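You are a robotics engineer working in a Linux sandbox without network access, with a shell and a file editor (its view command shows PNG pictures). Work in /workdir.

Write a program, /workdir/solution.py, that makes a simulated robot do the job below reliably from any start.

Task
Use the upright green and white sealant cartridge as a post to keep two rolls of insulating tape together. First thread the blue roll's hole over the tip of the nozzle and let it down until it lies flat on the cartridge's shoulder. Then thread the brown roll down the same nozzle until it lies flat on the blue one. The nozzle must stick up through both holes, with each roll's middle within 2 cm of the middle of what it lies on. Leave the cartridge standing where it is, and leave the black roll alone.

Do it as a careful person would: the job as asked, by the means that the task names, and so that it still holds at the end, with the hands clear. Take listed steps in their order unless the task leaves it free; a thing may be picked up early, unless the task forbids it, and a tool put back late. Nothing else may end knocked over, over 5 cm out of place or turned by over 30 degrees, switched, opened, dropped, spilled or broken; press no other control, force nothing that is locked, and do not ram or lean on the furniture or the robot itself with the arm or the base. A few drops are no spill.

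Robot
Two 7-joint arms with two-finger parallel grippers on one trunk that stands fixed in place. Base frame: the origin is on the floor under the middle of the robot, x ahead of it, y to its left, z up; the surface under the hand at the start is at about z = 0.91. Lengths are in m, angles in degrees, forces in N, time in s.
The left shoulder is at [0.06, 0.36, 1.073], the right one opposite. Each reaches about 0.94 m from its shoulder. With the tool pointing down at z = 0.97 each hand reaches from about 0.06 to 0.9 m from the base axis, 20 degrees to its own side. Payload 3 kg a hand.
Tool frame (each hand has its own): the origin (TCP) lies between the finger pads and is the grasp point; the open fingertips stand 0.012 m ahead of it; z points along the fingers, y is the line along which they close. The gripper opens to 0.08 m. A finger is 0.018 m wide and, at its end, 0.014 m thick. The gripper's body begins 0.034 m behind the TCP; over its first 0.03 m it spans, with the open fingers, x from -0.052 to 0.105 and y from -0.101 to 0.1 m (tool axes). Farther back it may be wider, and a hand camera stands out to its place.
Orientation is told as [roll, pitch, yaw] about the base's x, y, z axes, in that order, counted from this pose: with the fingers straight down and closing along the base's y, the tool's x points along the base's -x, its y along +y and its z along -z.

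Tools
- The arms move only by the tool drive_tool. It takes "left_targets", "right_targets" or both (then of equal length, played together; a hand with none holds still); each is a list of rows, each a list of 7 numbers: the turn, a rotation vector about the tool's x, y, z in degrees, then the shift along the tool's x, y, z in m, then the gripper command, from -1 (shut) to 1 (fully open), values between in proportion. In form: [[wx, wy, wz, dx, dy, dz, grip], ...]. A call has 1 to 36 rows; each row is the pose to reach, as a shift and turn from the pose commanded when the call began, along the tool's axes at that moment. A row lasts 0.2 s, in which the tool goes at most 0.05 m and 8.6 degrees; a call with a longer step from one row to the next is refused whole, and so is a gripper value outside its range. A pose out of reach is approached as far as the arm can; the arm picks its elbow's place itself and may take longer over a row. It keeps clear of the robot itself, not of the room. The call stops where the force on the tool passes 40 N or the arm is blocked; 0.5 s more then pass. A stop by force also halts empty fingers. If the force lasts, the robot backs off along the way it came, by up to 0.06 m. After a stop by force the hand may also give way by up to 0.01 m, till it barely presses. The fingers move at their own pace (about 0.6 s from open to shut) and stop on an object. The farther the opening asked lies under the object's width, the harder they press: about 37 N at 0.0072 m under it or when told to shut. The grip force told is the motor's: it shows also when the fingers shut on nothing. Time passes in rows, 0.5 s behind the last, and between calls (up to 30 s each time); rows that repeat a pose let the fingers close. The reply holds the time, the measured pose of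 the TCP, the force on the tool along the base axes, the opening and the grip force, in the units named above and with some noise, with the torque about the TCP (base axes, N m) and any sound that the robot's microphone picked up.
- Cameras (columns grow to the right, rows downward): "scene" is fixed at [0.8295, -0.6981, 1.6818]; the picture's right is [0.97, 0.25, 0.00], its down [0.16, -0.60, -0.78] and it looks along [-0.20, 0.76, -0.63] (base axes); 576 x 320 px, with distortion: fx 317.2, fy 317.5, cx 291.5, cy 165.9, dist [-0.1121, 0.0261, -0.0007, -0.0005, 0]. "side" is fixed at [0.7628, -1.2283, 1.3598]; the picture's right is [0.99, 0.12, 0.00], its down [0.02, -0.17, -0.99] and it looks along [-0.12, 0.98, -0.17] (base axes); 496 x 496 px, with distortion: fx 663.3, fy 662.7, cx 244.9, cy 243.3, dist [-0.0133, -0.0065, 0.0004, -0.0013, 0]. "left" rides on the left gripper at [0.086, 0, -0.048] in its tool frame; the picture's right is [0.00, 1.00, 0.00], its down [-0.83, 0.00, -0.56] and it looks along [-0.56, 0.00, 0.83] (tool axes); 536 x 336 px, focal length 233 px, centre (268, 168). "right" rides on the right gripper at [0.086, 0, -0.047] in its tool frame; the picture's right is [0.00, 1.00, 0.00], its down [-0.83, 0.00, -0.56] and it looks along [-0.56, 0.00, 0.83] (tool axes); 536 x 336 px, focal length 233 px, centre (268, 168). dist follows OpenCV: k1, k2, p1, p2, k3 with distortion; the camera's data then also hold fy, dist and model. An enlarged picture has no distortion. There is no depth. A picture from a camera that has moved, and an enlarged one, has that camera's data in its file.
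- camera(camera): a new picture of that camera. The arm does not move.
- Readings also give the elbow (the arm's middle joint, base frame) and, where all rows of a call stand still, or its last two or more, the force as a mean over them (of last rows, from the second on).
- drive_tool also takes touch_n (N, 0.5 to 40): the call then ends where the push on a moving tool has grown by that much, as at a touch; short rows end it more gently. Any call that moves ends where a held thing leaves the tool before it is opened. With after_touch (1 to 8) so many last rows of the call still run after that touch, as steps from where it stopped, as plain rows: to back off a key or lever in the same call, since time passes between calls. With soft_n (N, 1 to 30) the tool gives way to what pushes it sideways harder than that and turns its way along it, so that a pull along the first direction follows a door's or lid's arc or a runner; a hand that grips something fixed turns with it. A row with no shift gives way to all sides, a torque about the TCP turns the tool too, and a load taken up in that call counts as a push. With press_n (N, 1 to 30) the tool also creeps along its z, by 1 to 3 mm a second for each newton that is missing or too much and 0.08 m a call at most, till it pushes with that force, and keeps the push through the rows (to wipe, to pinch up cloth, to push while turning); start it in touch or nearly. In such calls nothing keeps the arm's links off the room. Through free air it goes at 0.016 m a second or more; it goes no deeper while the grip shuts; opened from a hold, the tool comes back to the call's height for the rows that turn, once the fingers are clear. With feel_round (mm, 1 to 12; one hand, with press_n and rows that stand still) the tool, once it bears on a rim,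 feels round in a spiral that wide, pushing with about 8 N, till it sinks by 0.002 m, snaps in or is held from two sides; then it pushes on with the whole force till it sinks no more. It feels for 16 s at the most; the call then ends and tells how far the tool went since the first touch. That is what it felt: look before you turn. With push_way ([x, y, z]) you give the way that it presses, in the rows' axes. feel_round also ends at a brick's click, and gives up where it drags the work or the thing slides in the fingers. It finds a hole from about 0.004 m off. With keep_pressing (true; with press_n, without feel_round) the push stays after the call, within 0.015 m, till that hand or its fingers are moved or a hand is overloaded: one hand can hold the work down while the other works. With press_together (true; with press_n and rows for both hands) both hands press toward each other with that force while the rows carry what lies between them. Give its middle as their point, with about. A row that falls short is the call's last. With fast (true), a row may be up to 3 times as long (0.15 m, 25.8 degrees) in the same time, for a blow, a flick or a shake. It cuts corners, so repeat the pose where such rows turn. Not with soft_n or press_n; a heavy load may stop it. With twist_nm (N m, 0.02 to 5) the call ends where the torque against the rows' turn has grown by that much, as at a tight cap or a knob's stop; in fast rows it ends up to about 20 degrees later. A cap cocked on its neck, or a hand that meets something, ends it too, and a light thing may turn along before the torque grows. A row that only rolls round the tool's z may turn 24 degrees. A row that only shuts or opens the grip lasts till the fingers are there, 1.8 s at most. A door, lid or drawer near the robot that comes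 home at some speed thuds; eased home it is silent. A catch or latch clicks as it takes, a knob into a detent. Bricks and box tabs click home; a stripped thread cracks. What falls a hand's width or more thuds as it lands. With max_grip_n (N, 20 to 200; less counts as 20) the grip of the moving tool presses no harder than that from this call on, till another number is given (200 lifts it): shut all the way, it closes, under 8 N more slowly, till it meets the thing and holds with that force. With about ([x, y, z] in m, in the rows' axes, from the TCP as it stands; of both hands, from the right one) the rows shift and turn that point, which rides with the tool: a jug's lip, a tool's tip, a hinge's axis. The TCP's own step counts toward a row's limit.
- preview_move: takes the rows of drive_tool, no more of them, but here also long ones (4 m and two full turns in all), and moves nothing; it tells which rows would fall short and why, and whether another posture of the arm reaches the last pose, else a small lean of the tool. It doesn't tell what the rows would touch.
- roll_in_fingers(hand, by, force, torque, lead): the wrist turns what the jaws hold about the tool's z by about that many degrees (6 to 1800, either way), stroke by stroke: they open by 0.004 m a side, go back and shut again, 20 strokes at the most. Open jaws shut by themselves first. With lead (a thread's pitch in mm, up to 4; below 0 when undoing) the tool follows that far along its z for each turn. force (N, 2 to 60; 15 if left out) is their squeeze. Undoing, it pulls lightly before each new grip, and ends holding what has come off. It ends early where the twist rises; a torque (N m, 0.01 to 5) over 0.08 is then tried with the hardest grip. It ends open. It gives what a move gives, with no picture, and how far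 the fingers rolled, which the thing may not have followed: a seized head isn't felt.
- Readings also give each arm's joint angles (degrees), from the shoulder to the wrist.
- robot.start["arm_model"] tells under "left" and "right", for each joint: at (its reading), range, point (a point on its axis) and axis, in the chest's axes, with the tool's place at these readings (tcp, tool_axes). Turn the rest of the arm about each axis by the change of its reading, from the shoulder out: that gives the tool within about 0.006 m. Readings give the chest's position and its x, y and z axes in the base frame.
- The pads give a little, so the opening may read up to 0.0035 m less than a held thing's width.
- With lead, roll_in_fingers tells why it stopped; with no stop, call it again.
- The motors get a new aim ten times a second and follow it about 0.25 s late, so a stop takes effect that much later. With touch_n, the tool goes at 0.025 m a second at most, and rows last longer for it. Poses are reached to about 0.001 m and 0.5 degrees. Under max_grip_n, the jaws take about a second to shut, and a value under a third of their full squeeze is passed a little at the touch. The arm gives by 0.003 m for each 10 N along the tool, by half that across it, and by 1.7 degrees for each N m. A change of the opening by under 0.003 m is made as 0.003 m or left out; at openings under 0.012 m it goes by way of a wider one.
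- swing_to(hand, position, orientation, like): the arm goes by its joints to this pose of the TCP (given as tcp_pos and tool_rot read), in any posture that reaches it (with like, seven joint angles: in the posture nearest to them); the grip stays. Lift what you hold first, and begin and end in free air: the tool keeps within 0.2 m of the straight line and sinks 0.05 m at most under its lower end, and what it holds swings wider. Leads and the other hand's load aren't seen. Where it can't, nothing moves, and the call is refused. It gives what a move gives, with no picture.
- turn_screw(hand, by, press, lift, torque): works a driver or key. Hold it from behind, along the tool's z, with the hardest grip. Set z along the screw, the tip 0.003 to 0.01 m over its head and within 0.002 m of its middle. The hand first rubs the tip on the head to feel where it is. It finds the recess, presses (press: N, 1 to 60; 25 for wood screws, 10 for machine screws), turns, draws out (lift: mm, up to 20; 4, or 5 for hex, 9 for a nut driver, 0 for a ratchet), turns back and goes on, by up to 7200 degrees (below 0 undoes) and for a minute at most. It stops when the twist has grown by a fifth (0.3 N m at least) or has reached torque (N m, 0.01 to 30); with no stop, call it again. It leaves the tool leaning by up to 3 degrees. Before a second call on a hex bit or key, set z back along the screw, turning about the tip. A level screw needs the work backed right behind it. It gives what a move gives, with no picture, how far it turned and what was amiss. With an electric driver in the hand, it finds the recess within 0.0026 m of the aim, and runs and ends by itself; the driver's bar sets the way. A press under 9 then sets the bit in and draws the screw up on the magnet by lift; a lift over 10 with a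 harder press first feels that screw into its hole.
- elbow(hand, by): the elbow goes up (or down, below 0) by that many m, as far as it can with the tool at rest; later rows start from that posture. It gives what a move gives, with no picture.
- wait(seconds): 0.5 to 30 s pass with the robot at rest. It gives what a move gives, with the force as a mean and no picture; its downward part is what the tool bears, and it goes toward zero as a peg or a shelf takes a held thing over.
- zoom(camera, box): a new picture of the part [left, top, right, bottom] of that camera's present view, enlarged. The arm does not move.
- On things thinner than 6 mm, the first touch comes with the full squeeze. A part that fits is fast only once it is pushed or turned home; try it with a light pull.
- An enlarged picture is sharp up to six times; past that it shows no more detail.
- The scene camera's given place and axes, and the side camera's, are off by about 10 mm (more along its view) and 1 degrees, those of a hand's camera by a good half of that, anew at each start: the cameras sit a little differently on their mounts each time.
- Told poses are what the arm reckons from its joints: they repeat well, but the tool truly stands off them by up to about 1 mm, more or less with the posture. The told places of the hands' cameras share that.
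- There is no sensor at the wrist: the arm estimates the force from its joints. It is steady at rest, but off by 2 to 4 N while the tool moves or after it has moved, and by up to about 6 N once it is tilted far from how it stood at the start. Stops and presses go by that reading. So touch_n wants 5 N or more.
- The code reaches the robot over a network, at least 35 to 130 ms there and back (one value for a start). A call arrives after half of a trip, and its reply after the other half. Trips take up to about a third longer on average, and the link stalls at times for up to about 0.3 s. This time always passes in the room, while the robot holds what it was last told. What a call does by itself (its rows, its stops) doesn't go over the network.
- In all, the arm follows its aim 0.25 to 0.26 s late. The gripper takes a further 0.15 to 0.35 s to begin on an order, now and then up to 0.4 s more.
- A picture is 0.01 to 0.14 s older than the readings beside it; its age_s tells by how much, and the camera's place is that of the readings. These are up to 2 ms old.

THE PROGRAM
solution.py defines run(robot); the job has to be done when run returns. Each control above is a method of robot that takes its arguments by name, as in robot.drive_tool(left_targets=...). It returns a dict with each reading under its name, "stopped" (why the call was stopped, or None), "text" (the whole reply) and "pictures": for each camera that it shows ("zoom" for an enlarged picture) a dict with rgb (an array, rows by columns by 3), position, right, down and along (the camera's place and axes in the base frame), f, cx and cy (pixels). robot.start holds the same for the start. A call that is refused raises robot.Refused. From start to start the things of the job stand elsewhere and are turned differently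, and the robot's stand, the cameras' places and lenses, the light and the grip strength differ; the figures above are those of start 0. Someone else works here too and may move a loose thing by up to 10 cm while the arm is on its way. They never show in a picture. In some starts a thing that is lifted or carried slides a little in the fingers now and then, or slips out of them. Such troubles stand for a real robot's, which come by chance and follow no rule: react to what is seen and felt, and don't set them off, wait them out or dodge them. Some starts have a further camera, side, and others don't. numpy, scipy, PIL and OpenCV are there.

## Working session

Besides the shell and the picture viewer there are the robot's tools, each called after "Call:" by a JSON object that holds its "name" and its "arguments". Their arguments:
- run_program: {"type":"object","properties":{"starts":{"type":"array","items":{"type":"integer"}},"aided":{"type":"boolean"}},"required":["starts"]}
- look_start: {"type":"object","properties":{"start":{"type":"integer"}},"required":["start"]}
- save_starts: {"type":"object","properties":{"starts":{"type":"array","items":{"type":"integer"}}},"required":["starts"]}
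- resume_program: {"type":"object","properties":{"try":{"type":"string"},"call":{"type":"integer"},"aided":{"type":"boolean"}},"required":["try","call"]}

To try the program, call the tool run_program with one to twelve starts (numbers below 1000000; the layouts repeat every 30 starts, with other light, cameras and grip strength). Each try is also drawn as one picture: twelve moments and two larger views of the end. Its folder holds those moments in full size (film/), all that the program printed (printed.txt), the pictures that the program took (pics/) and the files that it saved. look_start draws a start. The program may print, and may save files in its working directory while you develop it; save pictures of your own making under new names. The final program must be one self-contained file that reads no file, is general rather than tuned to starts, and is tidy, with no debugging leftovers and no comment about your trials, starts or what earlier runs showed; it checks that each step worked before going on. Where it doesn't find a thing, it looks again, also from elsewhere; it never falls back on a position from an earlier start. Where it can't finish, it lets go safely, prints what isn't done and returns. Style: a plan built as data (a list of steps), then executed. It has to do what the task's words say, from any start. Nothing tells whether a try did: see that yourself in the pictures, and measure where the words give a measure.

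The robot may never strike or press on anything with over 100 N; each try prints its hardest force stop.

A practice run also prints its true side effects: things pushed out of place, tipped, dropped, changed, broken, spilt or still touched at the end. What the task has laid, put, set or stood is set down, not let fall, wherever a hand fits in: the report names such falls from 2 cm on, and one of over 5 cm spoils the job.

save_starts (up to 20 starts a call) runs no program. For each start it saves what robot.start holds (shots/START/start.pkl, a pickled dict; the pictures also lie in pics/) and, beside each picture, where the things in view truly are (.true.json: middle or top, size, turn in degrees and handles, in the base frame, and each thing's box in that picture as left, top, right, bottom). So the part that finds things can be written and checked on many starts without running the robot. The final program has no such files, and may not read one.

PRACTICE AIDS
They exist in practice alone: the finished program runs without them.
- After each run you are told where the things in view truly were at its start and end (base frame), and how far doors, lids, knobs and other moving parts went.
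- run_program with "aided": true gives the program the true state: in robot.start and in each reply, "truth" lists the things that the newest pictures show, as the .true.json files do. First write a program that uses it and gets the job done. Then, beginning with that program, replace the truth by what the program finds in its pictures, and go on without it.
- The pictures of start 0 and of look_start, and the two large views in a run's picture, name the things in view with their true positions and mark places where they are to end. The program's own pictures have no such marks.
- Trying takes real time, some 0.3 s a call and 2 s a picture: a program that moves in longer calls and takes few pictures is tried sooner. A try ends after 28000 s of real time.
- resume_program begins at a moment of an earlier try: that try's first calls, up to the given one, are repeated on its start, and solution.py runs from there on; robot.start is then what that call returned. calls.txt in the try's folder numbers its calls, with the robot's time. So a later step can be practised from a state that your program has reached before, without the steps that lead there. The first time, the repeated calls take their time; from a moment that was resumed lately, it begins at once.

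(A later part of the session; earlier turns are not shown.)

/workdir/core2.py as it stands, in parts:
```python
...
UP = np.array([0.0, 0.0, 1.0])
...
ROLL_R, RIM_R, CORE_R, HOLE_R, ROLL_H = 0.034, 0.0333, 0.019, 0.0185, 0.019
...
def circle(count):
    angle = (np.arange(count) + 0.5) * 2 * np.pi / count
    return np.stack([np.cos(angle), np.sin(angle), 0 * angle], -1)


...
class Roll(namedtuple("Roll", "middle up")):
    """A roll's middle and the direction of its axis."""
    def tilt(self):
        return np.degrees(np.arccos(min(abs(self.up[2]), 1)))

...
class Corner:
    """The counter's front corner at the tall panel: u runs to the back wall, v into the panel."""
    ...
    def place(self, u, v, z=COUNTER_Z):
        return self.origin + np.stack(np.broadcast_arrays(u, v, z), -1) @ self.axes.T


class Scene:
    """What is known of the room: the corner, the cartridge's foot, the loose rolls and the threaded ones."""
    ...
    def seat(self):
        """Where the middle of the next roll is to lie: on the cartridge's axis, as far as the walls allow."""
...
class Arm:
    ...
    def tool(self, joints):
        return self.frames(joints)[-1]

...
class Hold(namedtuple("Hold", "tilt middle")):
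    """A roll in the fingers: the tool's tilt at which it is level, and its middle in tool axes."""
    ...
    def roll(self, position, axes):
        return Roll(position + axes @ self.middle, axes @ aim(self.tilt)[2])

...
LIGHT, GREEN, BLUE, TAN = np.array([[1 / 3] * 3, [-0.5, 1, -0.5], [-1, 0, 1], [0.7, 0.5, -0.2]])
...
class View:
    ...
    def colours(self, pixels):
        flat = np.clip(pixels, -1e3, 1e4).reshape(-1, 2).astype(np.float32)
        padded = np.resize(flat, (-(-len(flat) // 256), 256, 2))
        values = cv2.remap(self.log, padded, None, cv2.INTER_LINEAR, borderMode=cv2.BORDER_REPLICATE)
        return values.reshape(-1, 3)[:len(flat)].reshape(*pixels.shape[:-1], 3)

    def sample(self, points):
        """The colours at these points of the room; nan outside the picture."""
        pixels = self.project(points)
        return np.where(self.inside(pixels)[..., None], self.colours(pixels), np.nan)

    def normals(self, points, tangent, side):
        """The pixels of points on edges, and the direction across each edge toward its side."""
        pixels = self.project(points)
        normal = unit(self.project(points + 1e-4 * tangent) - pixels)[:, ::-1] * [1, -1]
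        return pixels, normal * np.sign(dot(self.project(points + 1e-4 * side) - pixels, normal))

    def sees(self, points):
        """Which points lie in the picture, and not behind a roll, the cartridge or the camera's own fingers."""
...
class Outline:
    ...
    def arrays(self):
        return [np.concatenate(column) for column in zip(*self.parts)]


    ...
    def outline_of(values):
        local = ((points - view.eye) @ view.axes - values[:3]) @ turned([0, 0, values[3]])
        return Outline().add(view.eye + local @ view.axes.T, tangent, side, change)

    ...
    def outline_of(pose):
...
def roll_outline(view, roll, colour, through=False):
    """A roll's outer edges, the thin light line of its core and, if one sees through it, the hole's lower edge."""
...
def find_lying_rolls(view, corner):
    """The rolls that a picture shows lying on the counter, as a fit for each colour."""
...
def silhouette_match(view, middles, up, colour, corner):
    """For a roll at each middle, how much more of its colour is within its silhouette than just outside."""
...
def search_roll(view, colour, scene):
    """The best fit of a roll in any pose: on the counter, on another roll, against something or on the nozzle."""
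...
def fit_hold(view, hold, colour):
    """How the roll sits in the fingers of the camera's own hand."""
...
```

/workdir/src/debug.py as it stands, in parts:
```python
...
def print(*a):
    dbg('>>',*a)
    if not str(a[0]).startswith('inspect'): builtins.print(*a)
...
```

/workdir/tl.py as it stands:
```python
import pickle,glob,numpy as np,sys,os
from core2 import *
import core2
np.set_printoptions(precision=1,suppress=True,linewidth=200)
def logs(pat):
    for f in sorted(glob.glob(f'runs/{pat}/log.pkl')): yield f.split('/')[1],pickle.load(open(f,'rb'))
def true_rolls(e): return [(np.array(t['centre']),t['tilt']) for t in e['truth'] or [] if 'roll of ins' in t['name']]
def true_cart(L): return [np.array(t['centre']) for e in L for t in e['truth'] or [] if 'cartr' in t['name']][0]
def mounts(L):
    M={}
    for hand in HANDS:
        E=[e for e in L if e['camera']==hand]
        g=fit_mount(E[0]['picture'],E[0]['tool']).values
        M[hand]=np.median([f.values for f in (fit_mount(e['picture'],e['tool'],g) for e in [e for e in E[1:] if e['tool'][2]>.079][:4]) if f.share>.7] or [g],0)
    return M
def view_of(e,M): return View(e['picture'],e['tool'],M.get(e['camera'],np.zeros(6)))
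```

```bash
cd /workdir && ls runs; cat show.py util.py; cat t_noz.py; ls shots/0 shots/0/pics; cat shots/0/pics/*scene*.true.json | head -60
```

```text
003_start0
004_start0
005_start1
005_start2
006_start28
007_start11
007_start2
007_start22
007_start7
008_start7
009_start7
010_start22
010_start7
011_start9
012_start9
013_start0
013_start1
013_start10
013_start12
013_start13
013_start2
013_start3
013_start4
013_start5
013_start6
013_start7
013_start8
014_start4
014_start7
014_start9
import pickle,sys,numpy as np,cv2,glob
run=sys.argv[1]; L=pickle.load(open(glob.glob(f'/workdir/runs/{run}*/log.pkl')[-1],'rb'))
ims=[]
for k in map(int,sys.argv[2:]):
    im=cv2.resize(L[k]['picture']['rgb'],(536,336))[...,::-1].copy(); cv2.putText(im,f"{k} {L[k]['step']}",(4,16),0,.5,(0,255,255),1); ims.append(im)
n=3 if len(ims)>4 else 2
while len(ims)%n: ims.append(ims[0]*0)
cv2.imwrite('/workdir/v/show.png',np.vstack([np.hstack(ims[i:i+n]) for i in range(0,len(ims),n)]))
import pickle,numpy as np,cv2,json,glob
def load(i): return pickle.load(open(f'/workdir/shots/{i}/start.pkl','rb'))
def truth(i):
    out={}
    for cam in ['scene','side','right','left']:
        try: T=json.load(open(f'/workdir/shots/{i}/pics/000_{cam}.true.json'))['things']
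        except: continue
        if len(T)==3:
            return dict(blue=np.array(T[0]['centre']),cart=np.array(T[1]['centre']),brown=np.array(T[2]['centre']))
def project(p,X):
    d=np.asarray(X,float)-p['position']
    z=d@p['along']; zz=np.where(z>1e-3,z,1e-3)
    x=d@p['right']/zz; y=d@p['down']/zz
    ok=z>1e-3
    if 'dist' in p:
        k1,k2,p1,p2,k3=p['dist']; r2=x*x+y*y
        ok=ok&(r2<1.8)
        g=1+k1*r2+k2*r2**2+k3*r2**3
        x,y=x*g+2*p1*x*y+p2*(r2+2*x*x), y*g+p1*(r2+2*y*y)+2*p2*x*y
    u=p['f']*x+p['cx']; v=p.get('fy',p['f'])*y+p['cy']
    return np.where(ok,u,-1e4),np.where(ok,v,-1e4)
def rectify(p,x0,x1,y0,y1,res,z=0.91):
    xs=np.arange(x1,x0,-res); ys=np.arange(y1,y0,-res)
    X=np.stack(np.broadcast_arrays(xs[:,None],ys[None,:],z),-1)
    u,v=project(p,X)
    return cv2.remap(p['rgb'],(u-.5).astype('f4'),(v-.5).astype('f4'),cv2.INTER_LINEAR)
from tl import *
R=[]
for name,L in logs('01[34]_*'):
    M=mounts(L); c=true_cart(L)
    for k,e in enumerate(L):
        if e['step']!='lower': continue
        v=view_of(e,M); f=fit_nozzle(v,c); ring=circle(60)
        def ol(p):
            foot=np.append(p[:2],NOZZLE_FOOT_Z); return Outline().add(foot+p[2]*ring,np.cross(UP,ring),-ring,LIGHT,ring@(foot-v.eye)<.005)
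        g=fit_outline(v,ol,[*f.values,.008],(.003,.003,.002),(3,2))
        R.append([(v.eye[2]-NOZZLE_FOOT_Z),g.values[2],*((f.values-c[:2])),f.share/1000,apart(v.eye,c),unit((c-v.eye)[:2])@(f.values-c[:2])])
R=np.array(R)*1000; R=R[np.argsort(R[:,0])]; np.set_printoptions(precision=2); print(R[::2])
shots/0:
pics
start.pkl

shots/0/pics:
000_left.json
000_left.png
000_left.true.json
000_right.json
000_right.png
000_right.true.json
000_scene.json
000_scene.png
000_scene.true.json
000_side.json
000_side.png
000_side.true.json
{"time_s": 0.0, "things": [{"name": "roll of insulating tape", "centre": [0.491, 0.107, 0.919], "size": [0.068, 0.068, 0.019], "yaw": -79.0, "tilt": 0, "foot_top_z": [0.91, 0.929], "box": [245, 168, 265, 184]}, {"name": "caulk cartridge", "centre": [0.891, -0.021, 1.051], "size": [0.048, 0.048, 0.283], "yaw": 11.0, "tilt": 0, "foot_top_z": [0.91, 1.193], "box": [355, 153, 384, 231]}, {"name": "roll of insulating tape", "centre": [0.731, -0.216, 0.919], "size": [0.068, 0.068, 0.019], "yaw": 52.0, "tilt": 0, "foot_top_z": [0.91, 0.929], "box": [287, 253, 312, 278]}]}
```

```bash
cd /workdir && cat > t_v2.py <<'EOF'
from tl import *
import time
T={'corner':0,'cart':0,'lying':0,'follow':0,'hold':0}; N=dict.fromkeys(T,0)
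def timed(k,f,*a):
    t=time.process_time(); r=f(*a); T[k]+=time.process_time()-t; N[k]+=1; return r
for name,L in logs(sys.argv[1]):
    M=mounts(L); c=true_cart(L); print('==',name)
    for k,e in enumerate(L):
        if e['corner'] is None: continue
        v=view_of(e,M); co=Corner(*e['corner']); o=[]
        if e['held'] and e['tool']:
            h=Hold(*e['hold']) ; f=timed('hold',fit_hold,v,h,e['held']); r=f.values.roll(*v.tool[:2]); v.screening_rolls=[r]
            t=min(true_rolls(e),key=lambda t:np.linalg.norm(t[0]-r.middle),default=(r.middle,0))
            o+=['HOLD %.2f'%f.share,(r.middle-t[0])*1000,'%.0f/%s'%(r.tilt(),t[1])]
        f=timed('cart',fit_cartridge,v,c+[.003,-.003,0]); o+=['cart %.2f'%f.share,(f.values-c[:2])*1000]
        v.cartridge=c
        f=timed('corner',fit_corner,v,co); o+=['corner %.2f'%f.share,(f.values-co.pose)*[1000,1000,57.3]]
        if not e['held']:
            for col,f in timed('lying',find_lying_rolls,v,co).items():
                t=min(true_rolls(e),key=lambda t:np.linalg.norm(t[0]-f.values.middle),default=None)
                d=(f.values.middle-t[0])[:2]*1000 if t else None
                o+=[col,'%.2f'%f.share,d if t and np.linalg.norm(d)<60 else 'x']
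                if col!='black':
                    g=timed('follow',follow_roll,v,f.values,col,co); o+=['(%.2f)'%g.share]
        print(k,e['camera'][0],e['step'],*o)
print({k:round(T[k]/max(N[k],1),2) for k in T})
EOF
python3 t_v2.py '013_start[03]'
```

```text
== 013_start0
3 r pick cart 0.00 [ 3. -3.] corner 1.00 [-0.  -0.   0.2] blue 0.98 [-0.8 -1.7] (0.99)
4 r pick cart 0.00 [ 3. -3.] corner 1.00 [-0. -1.  0.] blue 1.00 [-0.4 -0.9] (1.00)
5 r pick HOLD 0.97 [-0.2 -1.2  0.4] 0/0 cart 0.00 [ 3. -3.] corner 1.00 [-0.  -1.2  0. ]
6 r carry HOLD 0.87 [ 1.  -0.1 -0.2] 0/0 cart 0.52 [ 2.3 -0.2] corner 0.98 [-5.5  1.2 -0. ]
7 r lower HOLD 0.90 [ 0.5 -0.2 -0.5] 0/1 cart 0.00 [ 3. -3.] corner 1.00 [-1.  -0.7 -0. ]
8 r lower HOLD 0.90 [ 0.7 -0.1  0.2] 0/1 cart 0.00 [ 3. -3.] corner 1.00 [-0.4  0.5 -0. ]
9 r lower cart 0.00 [ 3. -3.] corner 1.00 [-0.4  0.5 -0. ]
10 r inspect cart 0.47 [ 2.6 -0.3] corner 0.86 [ 0.1  0.6 -0. ] black 0.94 [1.2 0. ] brown 1.00 [1.1 0.3] (1.00)
11 r pick cart 0.48 [ 3.9 -0.7] corner 0.99 [ 2.3 -0.6  0. ] black 1.00 [ 2.5 -1.2] brown 0.94 [ 2.1 -1. ] (0.94)
12 r pick cart 0.00 [ 3. -3.] corner 0.97 [ 2. -0.  0.] black 0.95 [ 1.7 -1. ] brown 0.95 [ 1.3 -1.2] (0.95)
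13 r pick HOLD 0.97 [ 0.9 -1.3  0.7] 1/1 cart 0.00 [ 3. -3.] corner 1.00 [ 2.8 -0.   0.1]
14 r carry HOLD 0.89 [ 0.7 -0.8 -0. ] 10/10 cart 0.47 [-0.  -2.1] corner 0.86 [-1.9  1.7  0.1]
15 r carry HOLD 0.89 [ 0.7 -0.3  0.4] 10/9 cart 0.49 [-0.1 -1.7] corner 0.88 [-1.3 -0.5  0.1]
16 r carry HOLD 0.88 [ 1.1 -0.7  0.2] 10/9 cart 0.51 [-0.4 -1.6] corner 0.88 [-1.3  0.2  0. ]
17 r carry HOLD 0.86 [ 0.8 -0.4 -0.2] 10/9 cart 0.47 [-0.4 -1.9] corner 0.90 [-0.7 -0.4 -0. ]
18 r carry HOLD 0.90 [ 0.7 -0.2 -0.4] 10/9 cart 0.43 [-0.3 -2.4] corner 0.88 [-0.7 -0.3 -0. ]
19 r carry HOLD 0.88 [ 0.5 -0.4 -0.2] 10/10 cart 0.49 [-0.1 -2. ] corner 0.88 [-0.6  0.2 -0. ]
20 r carry HOLD 0.88 [ 0.4 -0.8  0.4] 10/10 cart 0.48 [-0.4 -2. ] corner 0.89 [-0.9 -0.  -0. ]
21 r carry HOLD 0.93 [ 0.7 -1.  -0.1] 10/10 cart 0.45 [-0.4 -2.1] corner 0.89 [-0.6 -0.5 -0.1]
22 r carry HOLD 0.94 [ 1.2 -1.1  0.6] 10/10 cart 0.48 [-0.3 -1.7] corner 0.87 [0.1 0.1 0. ]
23 r carry HOLD 0.90 [ 1.4 -0.6  0.4] 10/10 cart 0.46 [-0.2 -1.2] corner 0.87 [-0.2  0.3 -0. ]
24 r carry HOLD 0.88 [ 0.7 -0.7  0.2] 10/10 cart 0.48 [-0.4 -1. ] corner 0.87 [-0.9 -0.4 -0. ]
25 r carry HOLD 0.87 [ 0.9 -0.8  0.5] 10/10 cart 0.49 [-0.2 -1.5] corner 0.88 [-0.6 -0.4 -0. ]
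26 r carry HOLD 0.87 [ 1.2 -0.2  0.7] 10/10 cart 0.48 [-0.6 -0.2] corner 0.87 [-0.7  0.4  0. ]
== 013_start3
3 r pick cart 0.73 [-0.9  0.4] corner 0.95 [-0.  -0.7  0.1] blue 0.96 [-0.  -0.2] (0.96)
4 r pick cart 0.64 [ 0.  -0.5] corner 0.99 [ 0.1 -0.6  0. ] blue 0.98 [ 0.  -0.2] (0.98)
5 r pick HOLD 0.99 [0.2 0.5 0.7] 0/0 cart 0.65 [ 0.1 -0.2] corner 1.00 [ 0.8 -0.6  0.1]
6 r carry HOLD 0.87 [0.1 0.1 0.3] 0/0 cart 0.76 [-0.3  1. ] corner 0.96 [-0.1 -1.3  0.1]
7 r lower HOLD 0.93 [-0.4  0.6  0.9] 1/0 cart 0.00 [ 3. -3.] corner 0.59 [-0.8 -1.8 -0. ]
8 r lower HOLD 0.85 [-0.1  0.2 -0.2] 0/0 cart 0.00 [ 4.1 -2.5] corner 0.87 [-0.8 -0.3  0. ]
9 r lower cart 0.00 [ 3. -3.] corner 0.87 [-0.6 -0.3  0. ]
10 r inspect cart 0.53 [0.1 1.1] corner 0.93 [-0.4  0.7  0.1] black 0.93 [-0.3  0. ]
11 r pick cart 0.63 [-2.  -2.5] corner 1.00 [-0.  -1.4  0. ] brown 0.96 [-0.5 -0.3] (0.96)
12 r pick cart 0.00 [ 3. -3.] corner 1.00 [-0.  -0.6 -0. ] brown 0.99 [-0.5 -0.4] (0.99)
13 r pick HOLD 0.93 [-0.2 -0.1  0.6] 0/0 cart 0.00 [ 3. -3.] corner 1.00 [-0.  -0.2 -0. ]
14 r carry HOLD 0.84 [-0.  -0.   0.4] 0/0 cart 0.34 [ 0.6 -2.6] corner 0.89 [ 6.5 -0.   0.1]
15 r lower HOLD 0.74 [0.5 0.4 0.5] 0/0 cart 0.00 [ 3. -3.] corner 0.66 [-0.4 -2.7 -0. ]
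16 r lower HOLD 0.68 [0.1 0.  0.9] 1/0 cart 0.00 [ 2.6 -3.1] corner 0.85 [-0.2  0.1  0.1]
17 r lower cart 0.00 [ 0.2 -3.7] corner 0.71 [0.1 0.1 0.1]
18 r inspect cart 0.53 [0.1 1.2] corner 0.92 [0.4 0.6 0.2] black 0.91 [-0.2  0.2]
{'corner': 0.01, 'cart': 0.01, 'lying': 0.17, 'follow': 0.03, 'hold': 0.01}
```

```bash
cd /workdir && cat > t_draw.py <<'EOF'
from tl import *
import cv2
def capture(f,*a):
    got={}
    orig=core2.fit_outline
    def spy(view,outline_of,*b,**k):
        r=orig(view,outline_of,*b,**k); got['o']=outline_of(r.values); return r
    core2.fit_outline=spy; r=f(*a); core2.fit_outline=orig; return r,got['o']
def draw(e,v,o,S=3):
    im=cv2.resize(e['picture']['rgb'][...,::-1],None,fx=S,fy=S,interpolation=cv2.INTER_CUBIC)
    P,T,Sd,C,shown,thin=o.arrays(); use=shown&v.sees(P); px,n=v.normals(P[use],T[use],Sd[use])
    resp=((v.colours(px+n)-v.colours(px-n))*C[use]).sum(-1)
    for p,r in zip(px,resp): cv2.circle(im,tuple(int(x) for x in (p+.5)*S),2,(0,255,255) if r>.06 else (0,0,255),-1)
    c=((px.min(0)+px.max(0))/2*S).astype(int); c=np.clip(c,300,np.array(im.shape[1::-1])-300)
    return im[c[1]-300:c[1]+300,c[0]-300:c[0]+300]
if __name__=='__main__':
    ims=[]
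    for spec in sys.argv[1:]:
        run,k=spec.split(':'); (_,L),=logs(run); e=L[int(k)]; v=view_of(e,mounts(L)); c=true_cart(L)
        if e['held']: v.screening_rolls=[fit_hold(v,Hold(*e['hold']),e['held']).values.roll(*v.tool[:2])]
        f,o=capture(fit_cartridge,v,c); ims.append(draw(e,v,o))
    cv2.imwrite('v/show.png',np.hstack(ims))
EOF
python3 t_draw.py 013_start0:10 013_start0:11 013_start3:14
```

```text
(no output)
```

View /workdir/v/show.png

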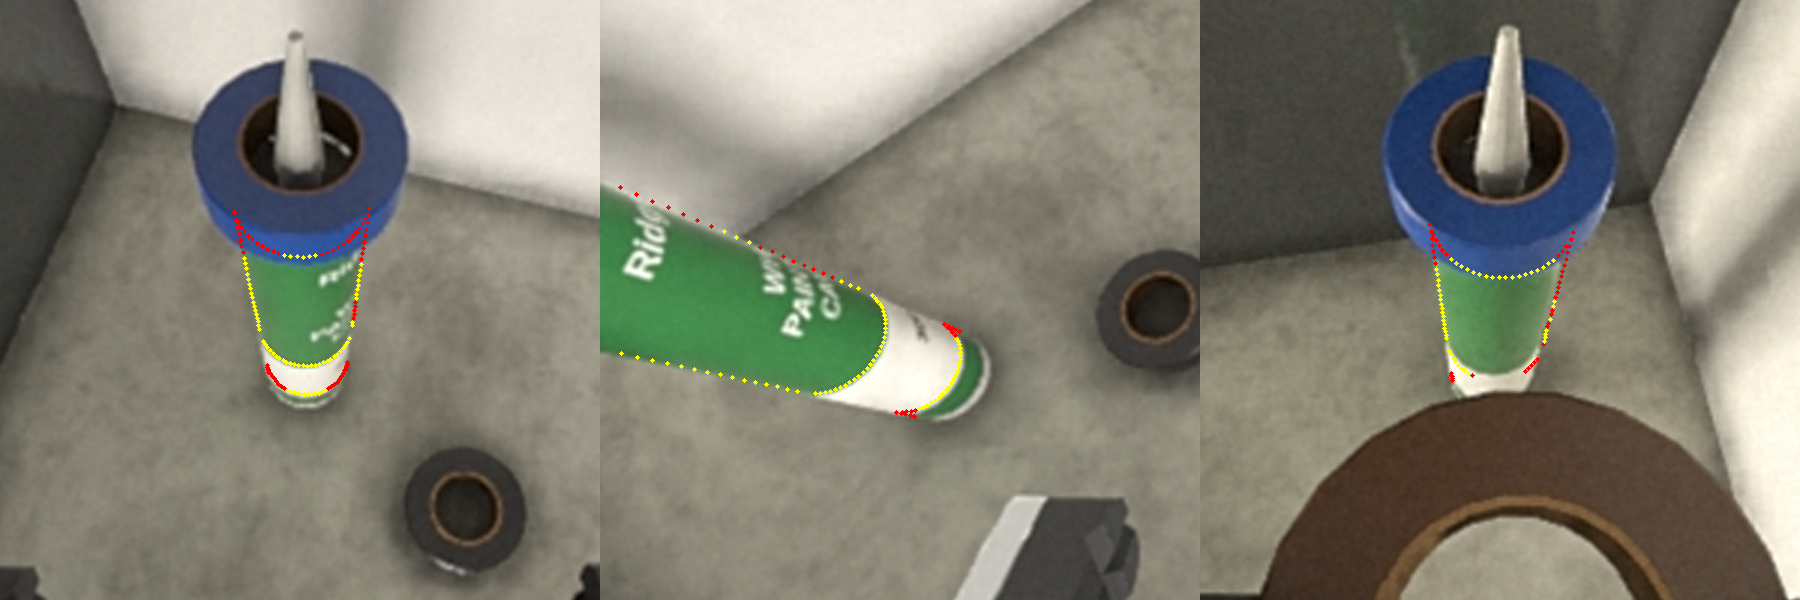

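```bash
cd /workdir && cat > t_search.py <<'EOF'
from tl import *
import time
for name,L in logs(sys.argv[1]):
    M=mounts(L); c=true_cart(L); print('==',name)
    for k,e in enumerate(L):
        if e['corner'] is None or e['held'] or (len(sys.argv)>2 and not int(sys.argv[2])<=k<=int(sys.argv[3])): continue
        v=view_of(e,M); s=Scene(); s.corner=Corner(*e['corner']); s.cartridge=c; v.cartridge=c; o=[]
        col='brown' if e['threaded'] else 'blue'
        if e['threaded']: s.threaded['blue']=Roll(s.seat(),UP); v.screening_rolls=[s.threaded['blue']]
        t0=time.process_time(); f=search_roll(v,col,s)
        t=min(true_rolls(e),key=lambda t:np.linalg.norm(t[0]-f.values.middle),default=(f.values.middle*0,0))
        print(k,e['camera'][0],e['step'],col,'%.2f'%f.share,(f.values.middle-t[0])*1000,'tilt %.0f/%s'%(f.values.tilt(),t[1]),'%.1fs'%(time.process_time()-t0), [(t[0]*100,t[1]) for t in true_rolls(e)] if f.share<.5 else '')
EOF
python3 t_search.py 013_start7; python3 t_search.py 014_start4
```

```text
== 013_start7
3 r pick blue 0.98 [-0.7 -0.6  0.5] tilt 0/0 0.4s 
4 r pick blue 0.99 [-0.2 -0.5  0.5] tilt 0/0 0.3s 
6 s find blue 1.00 [24.  12.3  0.5] tilt 0/0 0.4s 
7 r pick blue 0.97 [-0.6 -0.6  0.5] tilt 0/0 0.3s 
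8 r pick blue 1.00 [-0.4 -0.6  0.5] tilt 0/0 0.3s 
10 s find blue 1.00 [23.4 11.5  0.5] tilt 0/0 0.4s 
11 r pick blue 0.99 [-1.4 -1.   0.5] tilt 0/0 0.3s 
12 r pick blue 0.99 [-0.6 -1.1  0.5] tilt 0/0 0.3s 
14 s find blue 0.76 [ 23.  -28.7  25.7] tilt 64/0 0.3s 
15 r find blue 1.00 [-1.3  0.5  0.5] tilt 0/0 0.3s 
16 r pick blue 1.00 [-1.  -0.8  0.5] tilt 0/0 0.3s 
17 r pick blue 0.98 [-0.8 -0.2  0.5] tilt 0/0 0.4s 
19 s find blue 0.61 [ -23.3 -158.6   26.6] tilt 71/0 0.4s 
20 r find blue 0.19 [-102.  -323.2    0.5] tilt 0/0 0.3s [(array([ 48.6, -13.9,  91.9]), 0), (array([ 54.3, -29.2,  91.9]), 0)]
21 r pick blue 1.00 [ 0.3 -0.9  0.5] tilt 0/0 0.4s 
22 r pick blue 1.00 [ 0.3 -0.6  0.5] tilt 0/0 0.3s 
24 s find blue 1.00 [30.5  8.6  0.5] tilt 0/0 0.4s 
25 r pick blue 0.98 [ 0.1 -0.5  0.5] tilt 0/0 0.3s 
26 r pick blue 0.97 [-0.6 -0.2  0.5] tilt 0/0 0.3s 
28 s find blue 1.00 [30.7  9.7  0.5] tilt 0/0 0.4s 
29 r pick blue 0.95 [-0.2 -0.8  0.5] tilt 0/0 0.3s 
30 r pick blue 0.91 [-0.5  0.3  0.5] tilt 0/0 0.3s 
35 r lower blue 0.60 [29.8 81.6 27.1] tilt 63/0 0.3s 
36 r inspect blue 0.83 [-0.1 -0.8 -0.6] tilt 10/9 0.3s 
37 r pick brown 0.96 [-0.1 -0.1  0.5] tilt 0/0 0.4s 
38 r pick brown 0.99 [-0.7  0.6  0.5] tilt 0/0 0.4s 
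40 s find brown 0.77 [23.1  8.6 -0. ] tilt 90/90 0.4s 
41 r find brown 0.90 [-3.   1.4 -0.3] tilt 88/90 0.3s 
42 r find brown 0.71 [-1.8  0.7 -0. ] tilt 90/90 0.4s 
43 r find brown 0.38 [ -62.7  -55.3 -196.4] tilt 44/9 0.4s [(array([ 90.8, -20. , 113.5]), 9), (array([ 53.6, -19. ,  94.4]), 90)]
44 r find brown 0.75 [ 1.5 -1.4 -0. ] tilt 90/90 0.4s 
45 r find brown 0.58 [-1.5  0.4 -0. ] tilt 90/90 0.4s 
46 s find brown 0.79 [23.1  8.   0. ] tilt 90/90 0.4s 
47 r find brown 0.90 [-1.8 -2.7  0.9] tilt 83/90 0.3s 
48 r find brown 0.73 [-1.4  0.5 -0. ] tilt 90/90 0.3s 
49 r find brown 0.85 [-0.7 -0.4 -0. ] tilt 90/90 0.3s 
50 r find brown 0.90 [-1.5  0.8  0.2] tilt 89/90 0.3s 
51 r find brown 0.72 [-2.7 -0.4 -1.9] tilt 88/90 0.4s 
52 s find brown 0.77 [21.9  9.6 -0. ] tilt 90/90 0.4s 
53 r find brown 0.96 [-3.   0.5 -0.2] tilt 87/90 0.3s 
54 r find brown 0.58 [-1.7  0.2 -0. ] tilt 90/90 0.3s 
55 r find brown 0.88 [-0.8  0.  -0. ] tilt 90/90 0.4s 
56 r find brown 0.84 [-4.1  4.3  0.8] tilt 88/90 0.3s 
57 r find brown 0.81 [-2.5 -1.  -2.1] tilt 88/90 0.3s 
58 s find brown 0.79 [24.6  6.8 -0. ] tilt 90/90 0.4s 
59 r find brown 0.96 [-2.6 -1.5 -0.1] tilt 87/90 0.3s 
60 r find brown 0.55 [-3.6  0.5 -0. ] tilt 90/90 0.4s 
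61 r find brown 0.90 [-1.1 -0.2 -0. ] tilt 90/90 0.4s 
62 r find brown 0.92 [-1.9  0.3  1.3] tilt 77/90 0.4s 
63 r find brown 0.65 [-2.  -0.9 -0. ] tilt 90/90 0.4s 
== 014_start4
3 l pick blue 0.96 [-0.5 -0.5  0.5] tilt 0/0 0.4s 
4 l pick blue 0.99 [-0.3 -0.2  0.5] tilt 0/0 0.4s 
6 s find blue 0.97 [-14.7  10.8   0.5] tilt 0/0 0.4s 
7 l pick blue 0.94 [-0.9  0.1  0.5] tilt 0/0 0.3s 
8 l pick blue 0.99 [-0.8  0.4  0.5] tilt 0/0 0.3s 
10 s find blue 0.96 [-14.1   9.4   0.5] tilt 0/0 0.4s 
11 l pick blue 0.95 [-0.7 -0.4  0.5] tilt 0/0 0.3s 
12 l pick blue 0.99 [-0.2 -0.1  0.5] tilt 0/0 0.3s 
14 s find blue 0.85 [-17.4  13.1   1.5] tilt 75/90 0.4s 
15 l find blue 0.40 [-112.9 -279.5   21.5] tilt 44/0 0.3s [(array([72.5,  9.4, 94.4]), 90), (array([78.4, -7.1, 91.9]), 0), (array([90.3,  2. , 91.9]), 0)]
16 l find blue 0.44 [ 112.8 -263.8   25. ] tilt 90/0 0.3s [(array([72.5,  9.4, 94.4]), 90), (array([78.4, -7.1, 91.9]), 0), (array([90.3,  2. , 91.9]), 0)]
17 r find blue 0.23 [ -73.  -140.5   25. ] tilt 90/0 0.3s [(array([72.5,  9.4, 94.4]), 90), (array([78.4, -7.1, 91.9]), 0)]
18 l find blue 0.90 [ 1.2 -1.8  0.4] tilt 86/90 0.3s 
19 s find blue 0.77 [-16.6  16.8   1.3] tilt 75/90 0.4s 
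20 l find blue 0.27 [-124.5 -126.8   26.5] tilt 68/0 0.2s [(array([72.5,  9.4, 94.4]), 90), (array([78.4, -7.1, 91.9]), 0), (array([90.3,  2. , 91.9]), 0)]
21 l find blue 0.24 [ 115.3 -297.3   25. ] tilt 90/0 0.3s [(array([72.5,  9.4, 94.4]), 90), (array([78.4, -7.1, 91.9]), 0), (array([90.3,  2. , 91.9]), 0)]
22 r find blue 0.00 [  77.  -415.6   25. ] tilt 90/0 0.2s [(array([72.5,  9.4, 94.4]), 90), (array([78.4, -7.1, 91.9]), 0)]
23 l find blue 0.91 [ 1.5 -0.3  0.1] tilt 86/90 0.3s 
24 s find blue 0.81 [-18.5  10.2   1. ] tilt 76/90 0.4s 
25 l find blue 0.22 [-169.6 -305.6   25. ] tilt 90/0 0.3s [(array([72.5,  9.4, 94.4]), 90), (array([78.4, -7.1, 91.9]), 0), (array([90.3,  2. , 91.9]), 0)]
26 l find blue 0.23 [ 115.  -259.6   25. ] tilt 90/0 0.3s [(array([72.5,  9.4, 94.4]), 90), (array([78.4, -7.1, 91.9]), 0), (array([90.3,  2. , 91.9]), 0)]
27 r find blue 0.00 [  82.9 -415.9   25. ] tilt 90/0 0.2s [(array([72.5,  9.4, 94.4]), 90), (array([78.4, -7.1, 91.9]), 0)]
28 l find blue 0.86 [ 1.  -2.4  0.6] tilt 85/90 0.3s 
29 s find blue 0.79 [-17.   13.    1.4] tilt 75/90 0.4s 
30 l find blue 0.00 [-119.8 -164.7   25. ] tilt 90/0 0.2s [(array([72.5,  9.4, 94.4]), 90), (array([78.4, -7.1, 91.9]), 0), (array([90.3,  2. , 91.9]), 0)]
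31 l find blue 0.33 [-166.8 -205.1   26.8] tilt 65/0 0.3s [(array([72.5,  9.4, 94.4]), 90), (array([78.4, -7.1, 91.9]), 0), (array([90.3,  2. , 91.9]), 0)]
32 r find blue 0.00 [  83.3 -415.1   25. ] tilt 90/0 0.2s [(array([72.5,  9.4, 94.4]), 90), (array([78.4, -7.1, 91.9]), 0)]
33 l find blue 0.71 [ 0.3  2.1 -0. ] tilt 90/90 0.3s 
34 s find blue 0.82 [-18.3   9.8   1.2] tilt 76/90 0.4s 
35 l find blue 0.94 [-1.7 -0.2 -0. ] tilt 90/90 0.4s 
36 l find blue 0.54 [-183.6 -202.3   22.9] tilt 56/0 0.3s 
37 r find blue 0.25 [ -69.1 -138.8   26.1] tilt 65/0 0.3s [(array([72.5,  9.4, 94.4]), 90), (array([78.4, -7.1, 91.9]), 0)]
38 l find blue 0.84 [1.9 0.1 0.1] tilt 86/90 0.3s 
39 s find blue 0.81 [-16.9  14.9   1.8] tilt 75/90 0.4s 
40 l find blue 0.28 [-123.1 -131.6   25. ] tilt 90/0 0.3s [(array([72.5,  9.4, 94.4]), 90), (array([78.4, -7.1, 91.9]), 0), (array([90.3,  2. , 91.9]), 0)]
41 l find blue 0.44 [-181.9 -201.    24.6] tilt 57/0 0.4s [(array([72.5,  9.4, 94.4]), 90), (array([78.4, -7.1, 91.9]), 0), (array([90.3,  2. , 91.9]), 0)]
42 r find blue 0.00 [  78.7 -415.8   25. ] tilt 90/0 0.2s [(array([72.5,  9.4, 94.4]), 90), (array([78.4, -7.1, 91.9]), 0)]
43 l find blue 0.83 [ 1.5 -0.8  0.2] tilt 85/90 0.4s 
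44 s find blue 0.81 [-18.4  10.    1.2] tilt 76/90 0.4s 
45 l find blue 0.94 [-1.3  0.3 -0. ] tilt 90/90 0.3s 
46 l find blue 0.56 [-181.5 -200.9   24.2] tilt 57/0 0.3s 
47 r find blue 0.24 [ -69.4 -139.1   26. ] tilt 65/0 0.2s [(array([72.5,  9.4, 94.4]), 90), (array([78.4, -7.1, 91.9]), 0)]
48 l find blue 0.88 [3.7 1.5 0. ] tilt 84/90 0.3s 
49 s find blue 0.79 [-17.1  15.4   0.1] tilt 84/90 0.4s 
50 l find blue 0.90 [-1.2  0.7 -0. ] tilt 90/90 0.3s 
51 l find blue 0.14 [-175.2 -194.4   25. ] tilt 90/0 0.3s [(array([72.5,  9.4, 94.4]), 90), (array([78.4, -7.1, 91.9]), 0), (array([90.3,  2. , 91.9]), 0)]
52 r find blue 0.00 [  78.1 -415.7   25. ] tilt 90/0 0.2s [(array([72.5,  9.4, 94.4]), 90), (array([78.4, -7.1, 91.9]), 0)]
53 l find blue 0.80 [ 3.8  1.6 -0.2] tilt 85/90 0.3s 
```

```bash
cd /workdir && cat > t_fp.py <<'EOF'
from t_draw import *
ims=[]
for spec in sys.argv[1:]:
    run,k=spec.split(':'); (_,L),=logs(run); e=L[int(k)]; v=view_of(e,mounts(L)); c=true_cart(L)
    s=Scene(); s.corner=Corner(*e['corner']); s.cartridge=c; v.cartridge=c
    col='brown' if e['threaded'] else 'blue'
    f=search_roll(v,col,s); ims.append(draw(e,v,roll_outline(v,f.values,col),2))
    print(spec,f.share,silhouette_match(v,*f.values,col,s.corner))
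cv2.imwrite('v/show.png',np.vstack([np.hstack(ims[:3]),np.hstack(ims[3:])]))
EOF
python3 t_fp.py 013_start7:14 013_start7:19 013_start7:35 014_start4:15 014_start4:36 014_start4:14
```

```text
013_start7:14 0.7605633802816901 0.710724221335517
013_start7:19 0.6052631578947368 0.6009514199362862
013_start7:35 0.5952380952380952 0.7538323667314318
014_start4:15 0.40476190476190477 0.5987359152899849
014_start4:36 0.5416666666666666 0.39216747548845077
014_start4:14 0.8541666666666666 1.0
```

View /workdir/v/show.png

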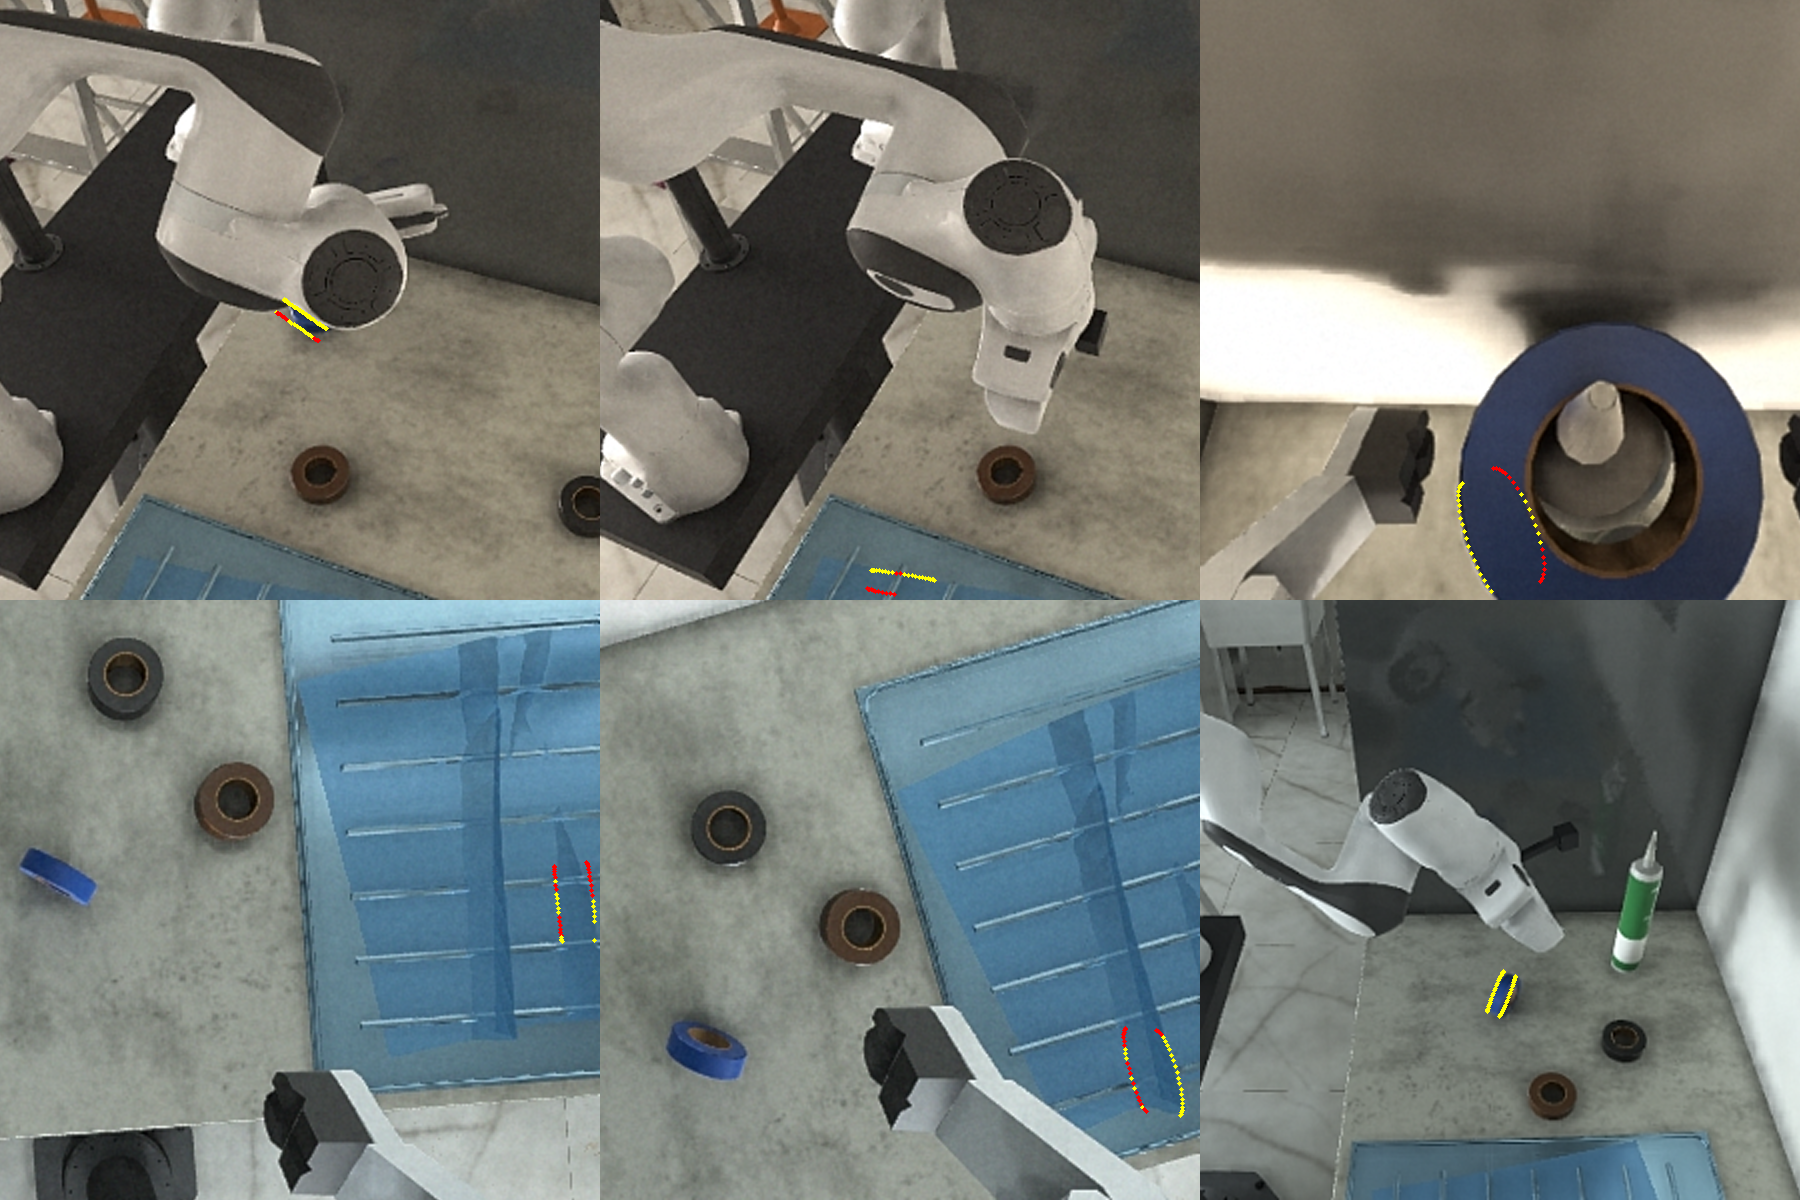

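```bash
cd /workdir && cat > t_col.py <<'EOF'
from tl import *
from util import load,truth
import feas
np.set_printoptions(precision=2)
R={k:[] for k in('blue','brown','black','tray','counter')}
def add(v,co,rolls):
    c=v.sample(co.place(*np.mgrid[0.03:0.58:0.02, -0.42:-0.02:0.02])).reshape(-1,3); c=c[np.isfinite(c[:,0])]
    if len(c)<30: return
    m=np.median(c,0); W=np.array([LIGHT,GREEN,BLUE]).T
    R['counter'].append((c-m)@W)
    t=v.sample(co.place(*np.mgrid[0.06:0.48:0.02, -0.75:-0.48:0.02])).reshape(-1,3); t=t[np.isfinite(t[:,0])]; t=(t-m)@W; R['tray'].append(t[t[:,2]>.15])
    for k,p in rolls.items():
        P=p+ROLL_H/2*UP+.0265*circle(12); s=v.sample(P)[v.sees(P)]
        if len(s)>6: R[k].append((s-m)@W)
for name,L in logs('01[34]_*'):
    M=mounts(L); c=true_cart(L)
    for e in L:
        if e['corner'] is None or e['held'] or not e['tool']: continue
        v=view_of(e,M); v.cartridge=c; co=Corner(*e['corner'])
        add(v,co,{k:f.values.middle for k,f in find_lying_rolls(v,co).items() if f.share>.85})
for k,x in R.items():
    x=np.concatenate(x); print(k,len(x)); print(np.percentile(x,[1,10,50,90,99],axis=0).T)
EOF
python3 t_col.py
```

```text
blue 696
[[-0.8  -0.68 -0.61 -0.46 -0.39]
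 [-0.14 -0.13 -0.11 -0.09 -0.08]
 [ 0.61  0.75  0.91  1.    1.05]]
brown 890
[[-0.9  -0.83 -0.72 -0.64 -0.59]
 [-0.07 -0.06 -0.05 -0.05 -0.02]
 [-0.45 -0.4  -0.33 -0.28  0.03]]
black 1079
[[-0.96 -0.84 -0.75 -0.66 -0.61]
 [-0.05 -0.04 -0.02 -0.01  0.  ]
 [ 0.01  0.03  0.05  0.07  0.08]]
tray 13186
[[-0.46 -0.31 -0.14  0.09  0.32]
 [-0.02  0.02  0.04  0.05  0.07]
 [ 0.2   0.35  0.58  0.64  0.78]]
counter 67727
[[-1.14 -0.46 -0.    0.12  0.5 ]
 [-0.11 -0.02 -0.    0.01  0.27]
 [-0.38 -0.02 -0.    0.05  0.69]]
```

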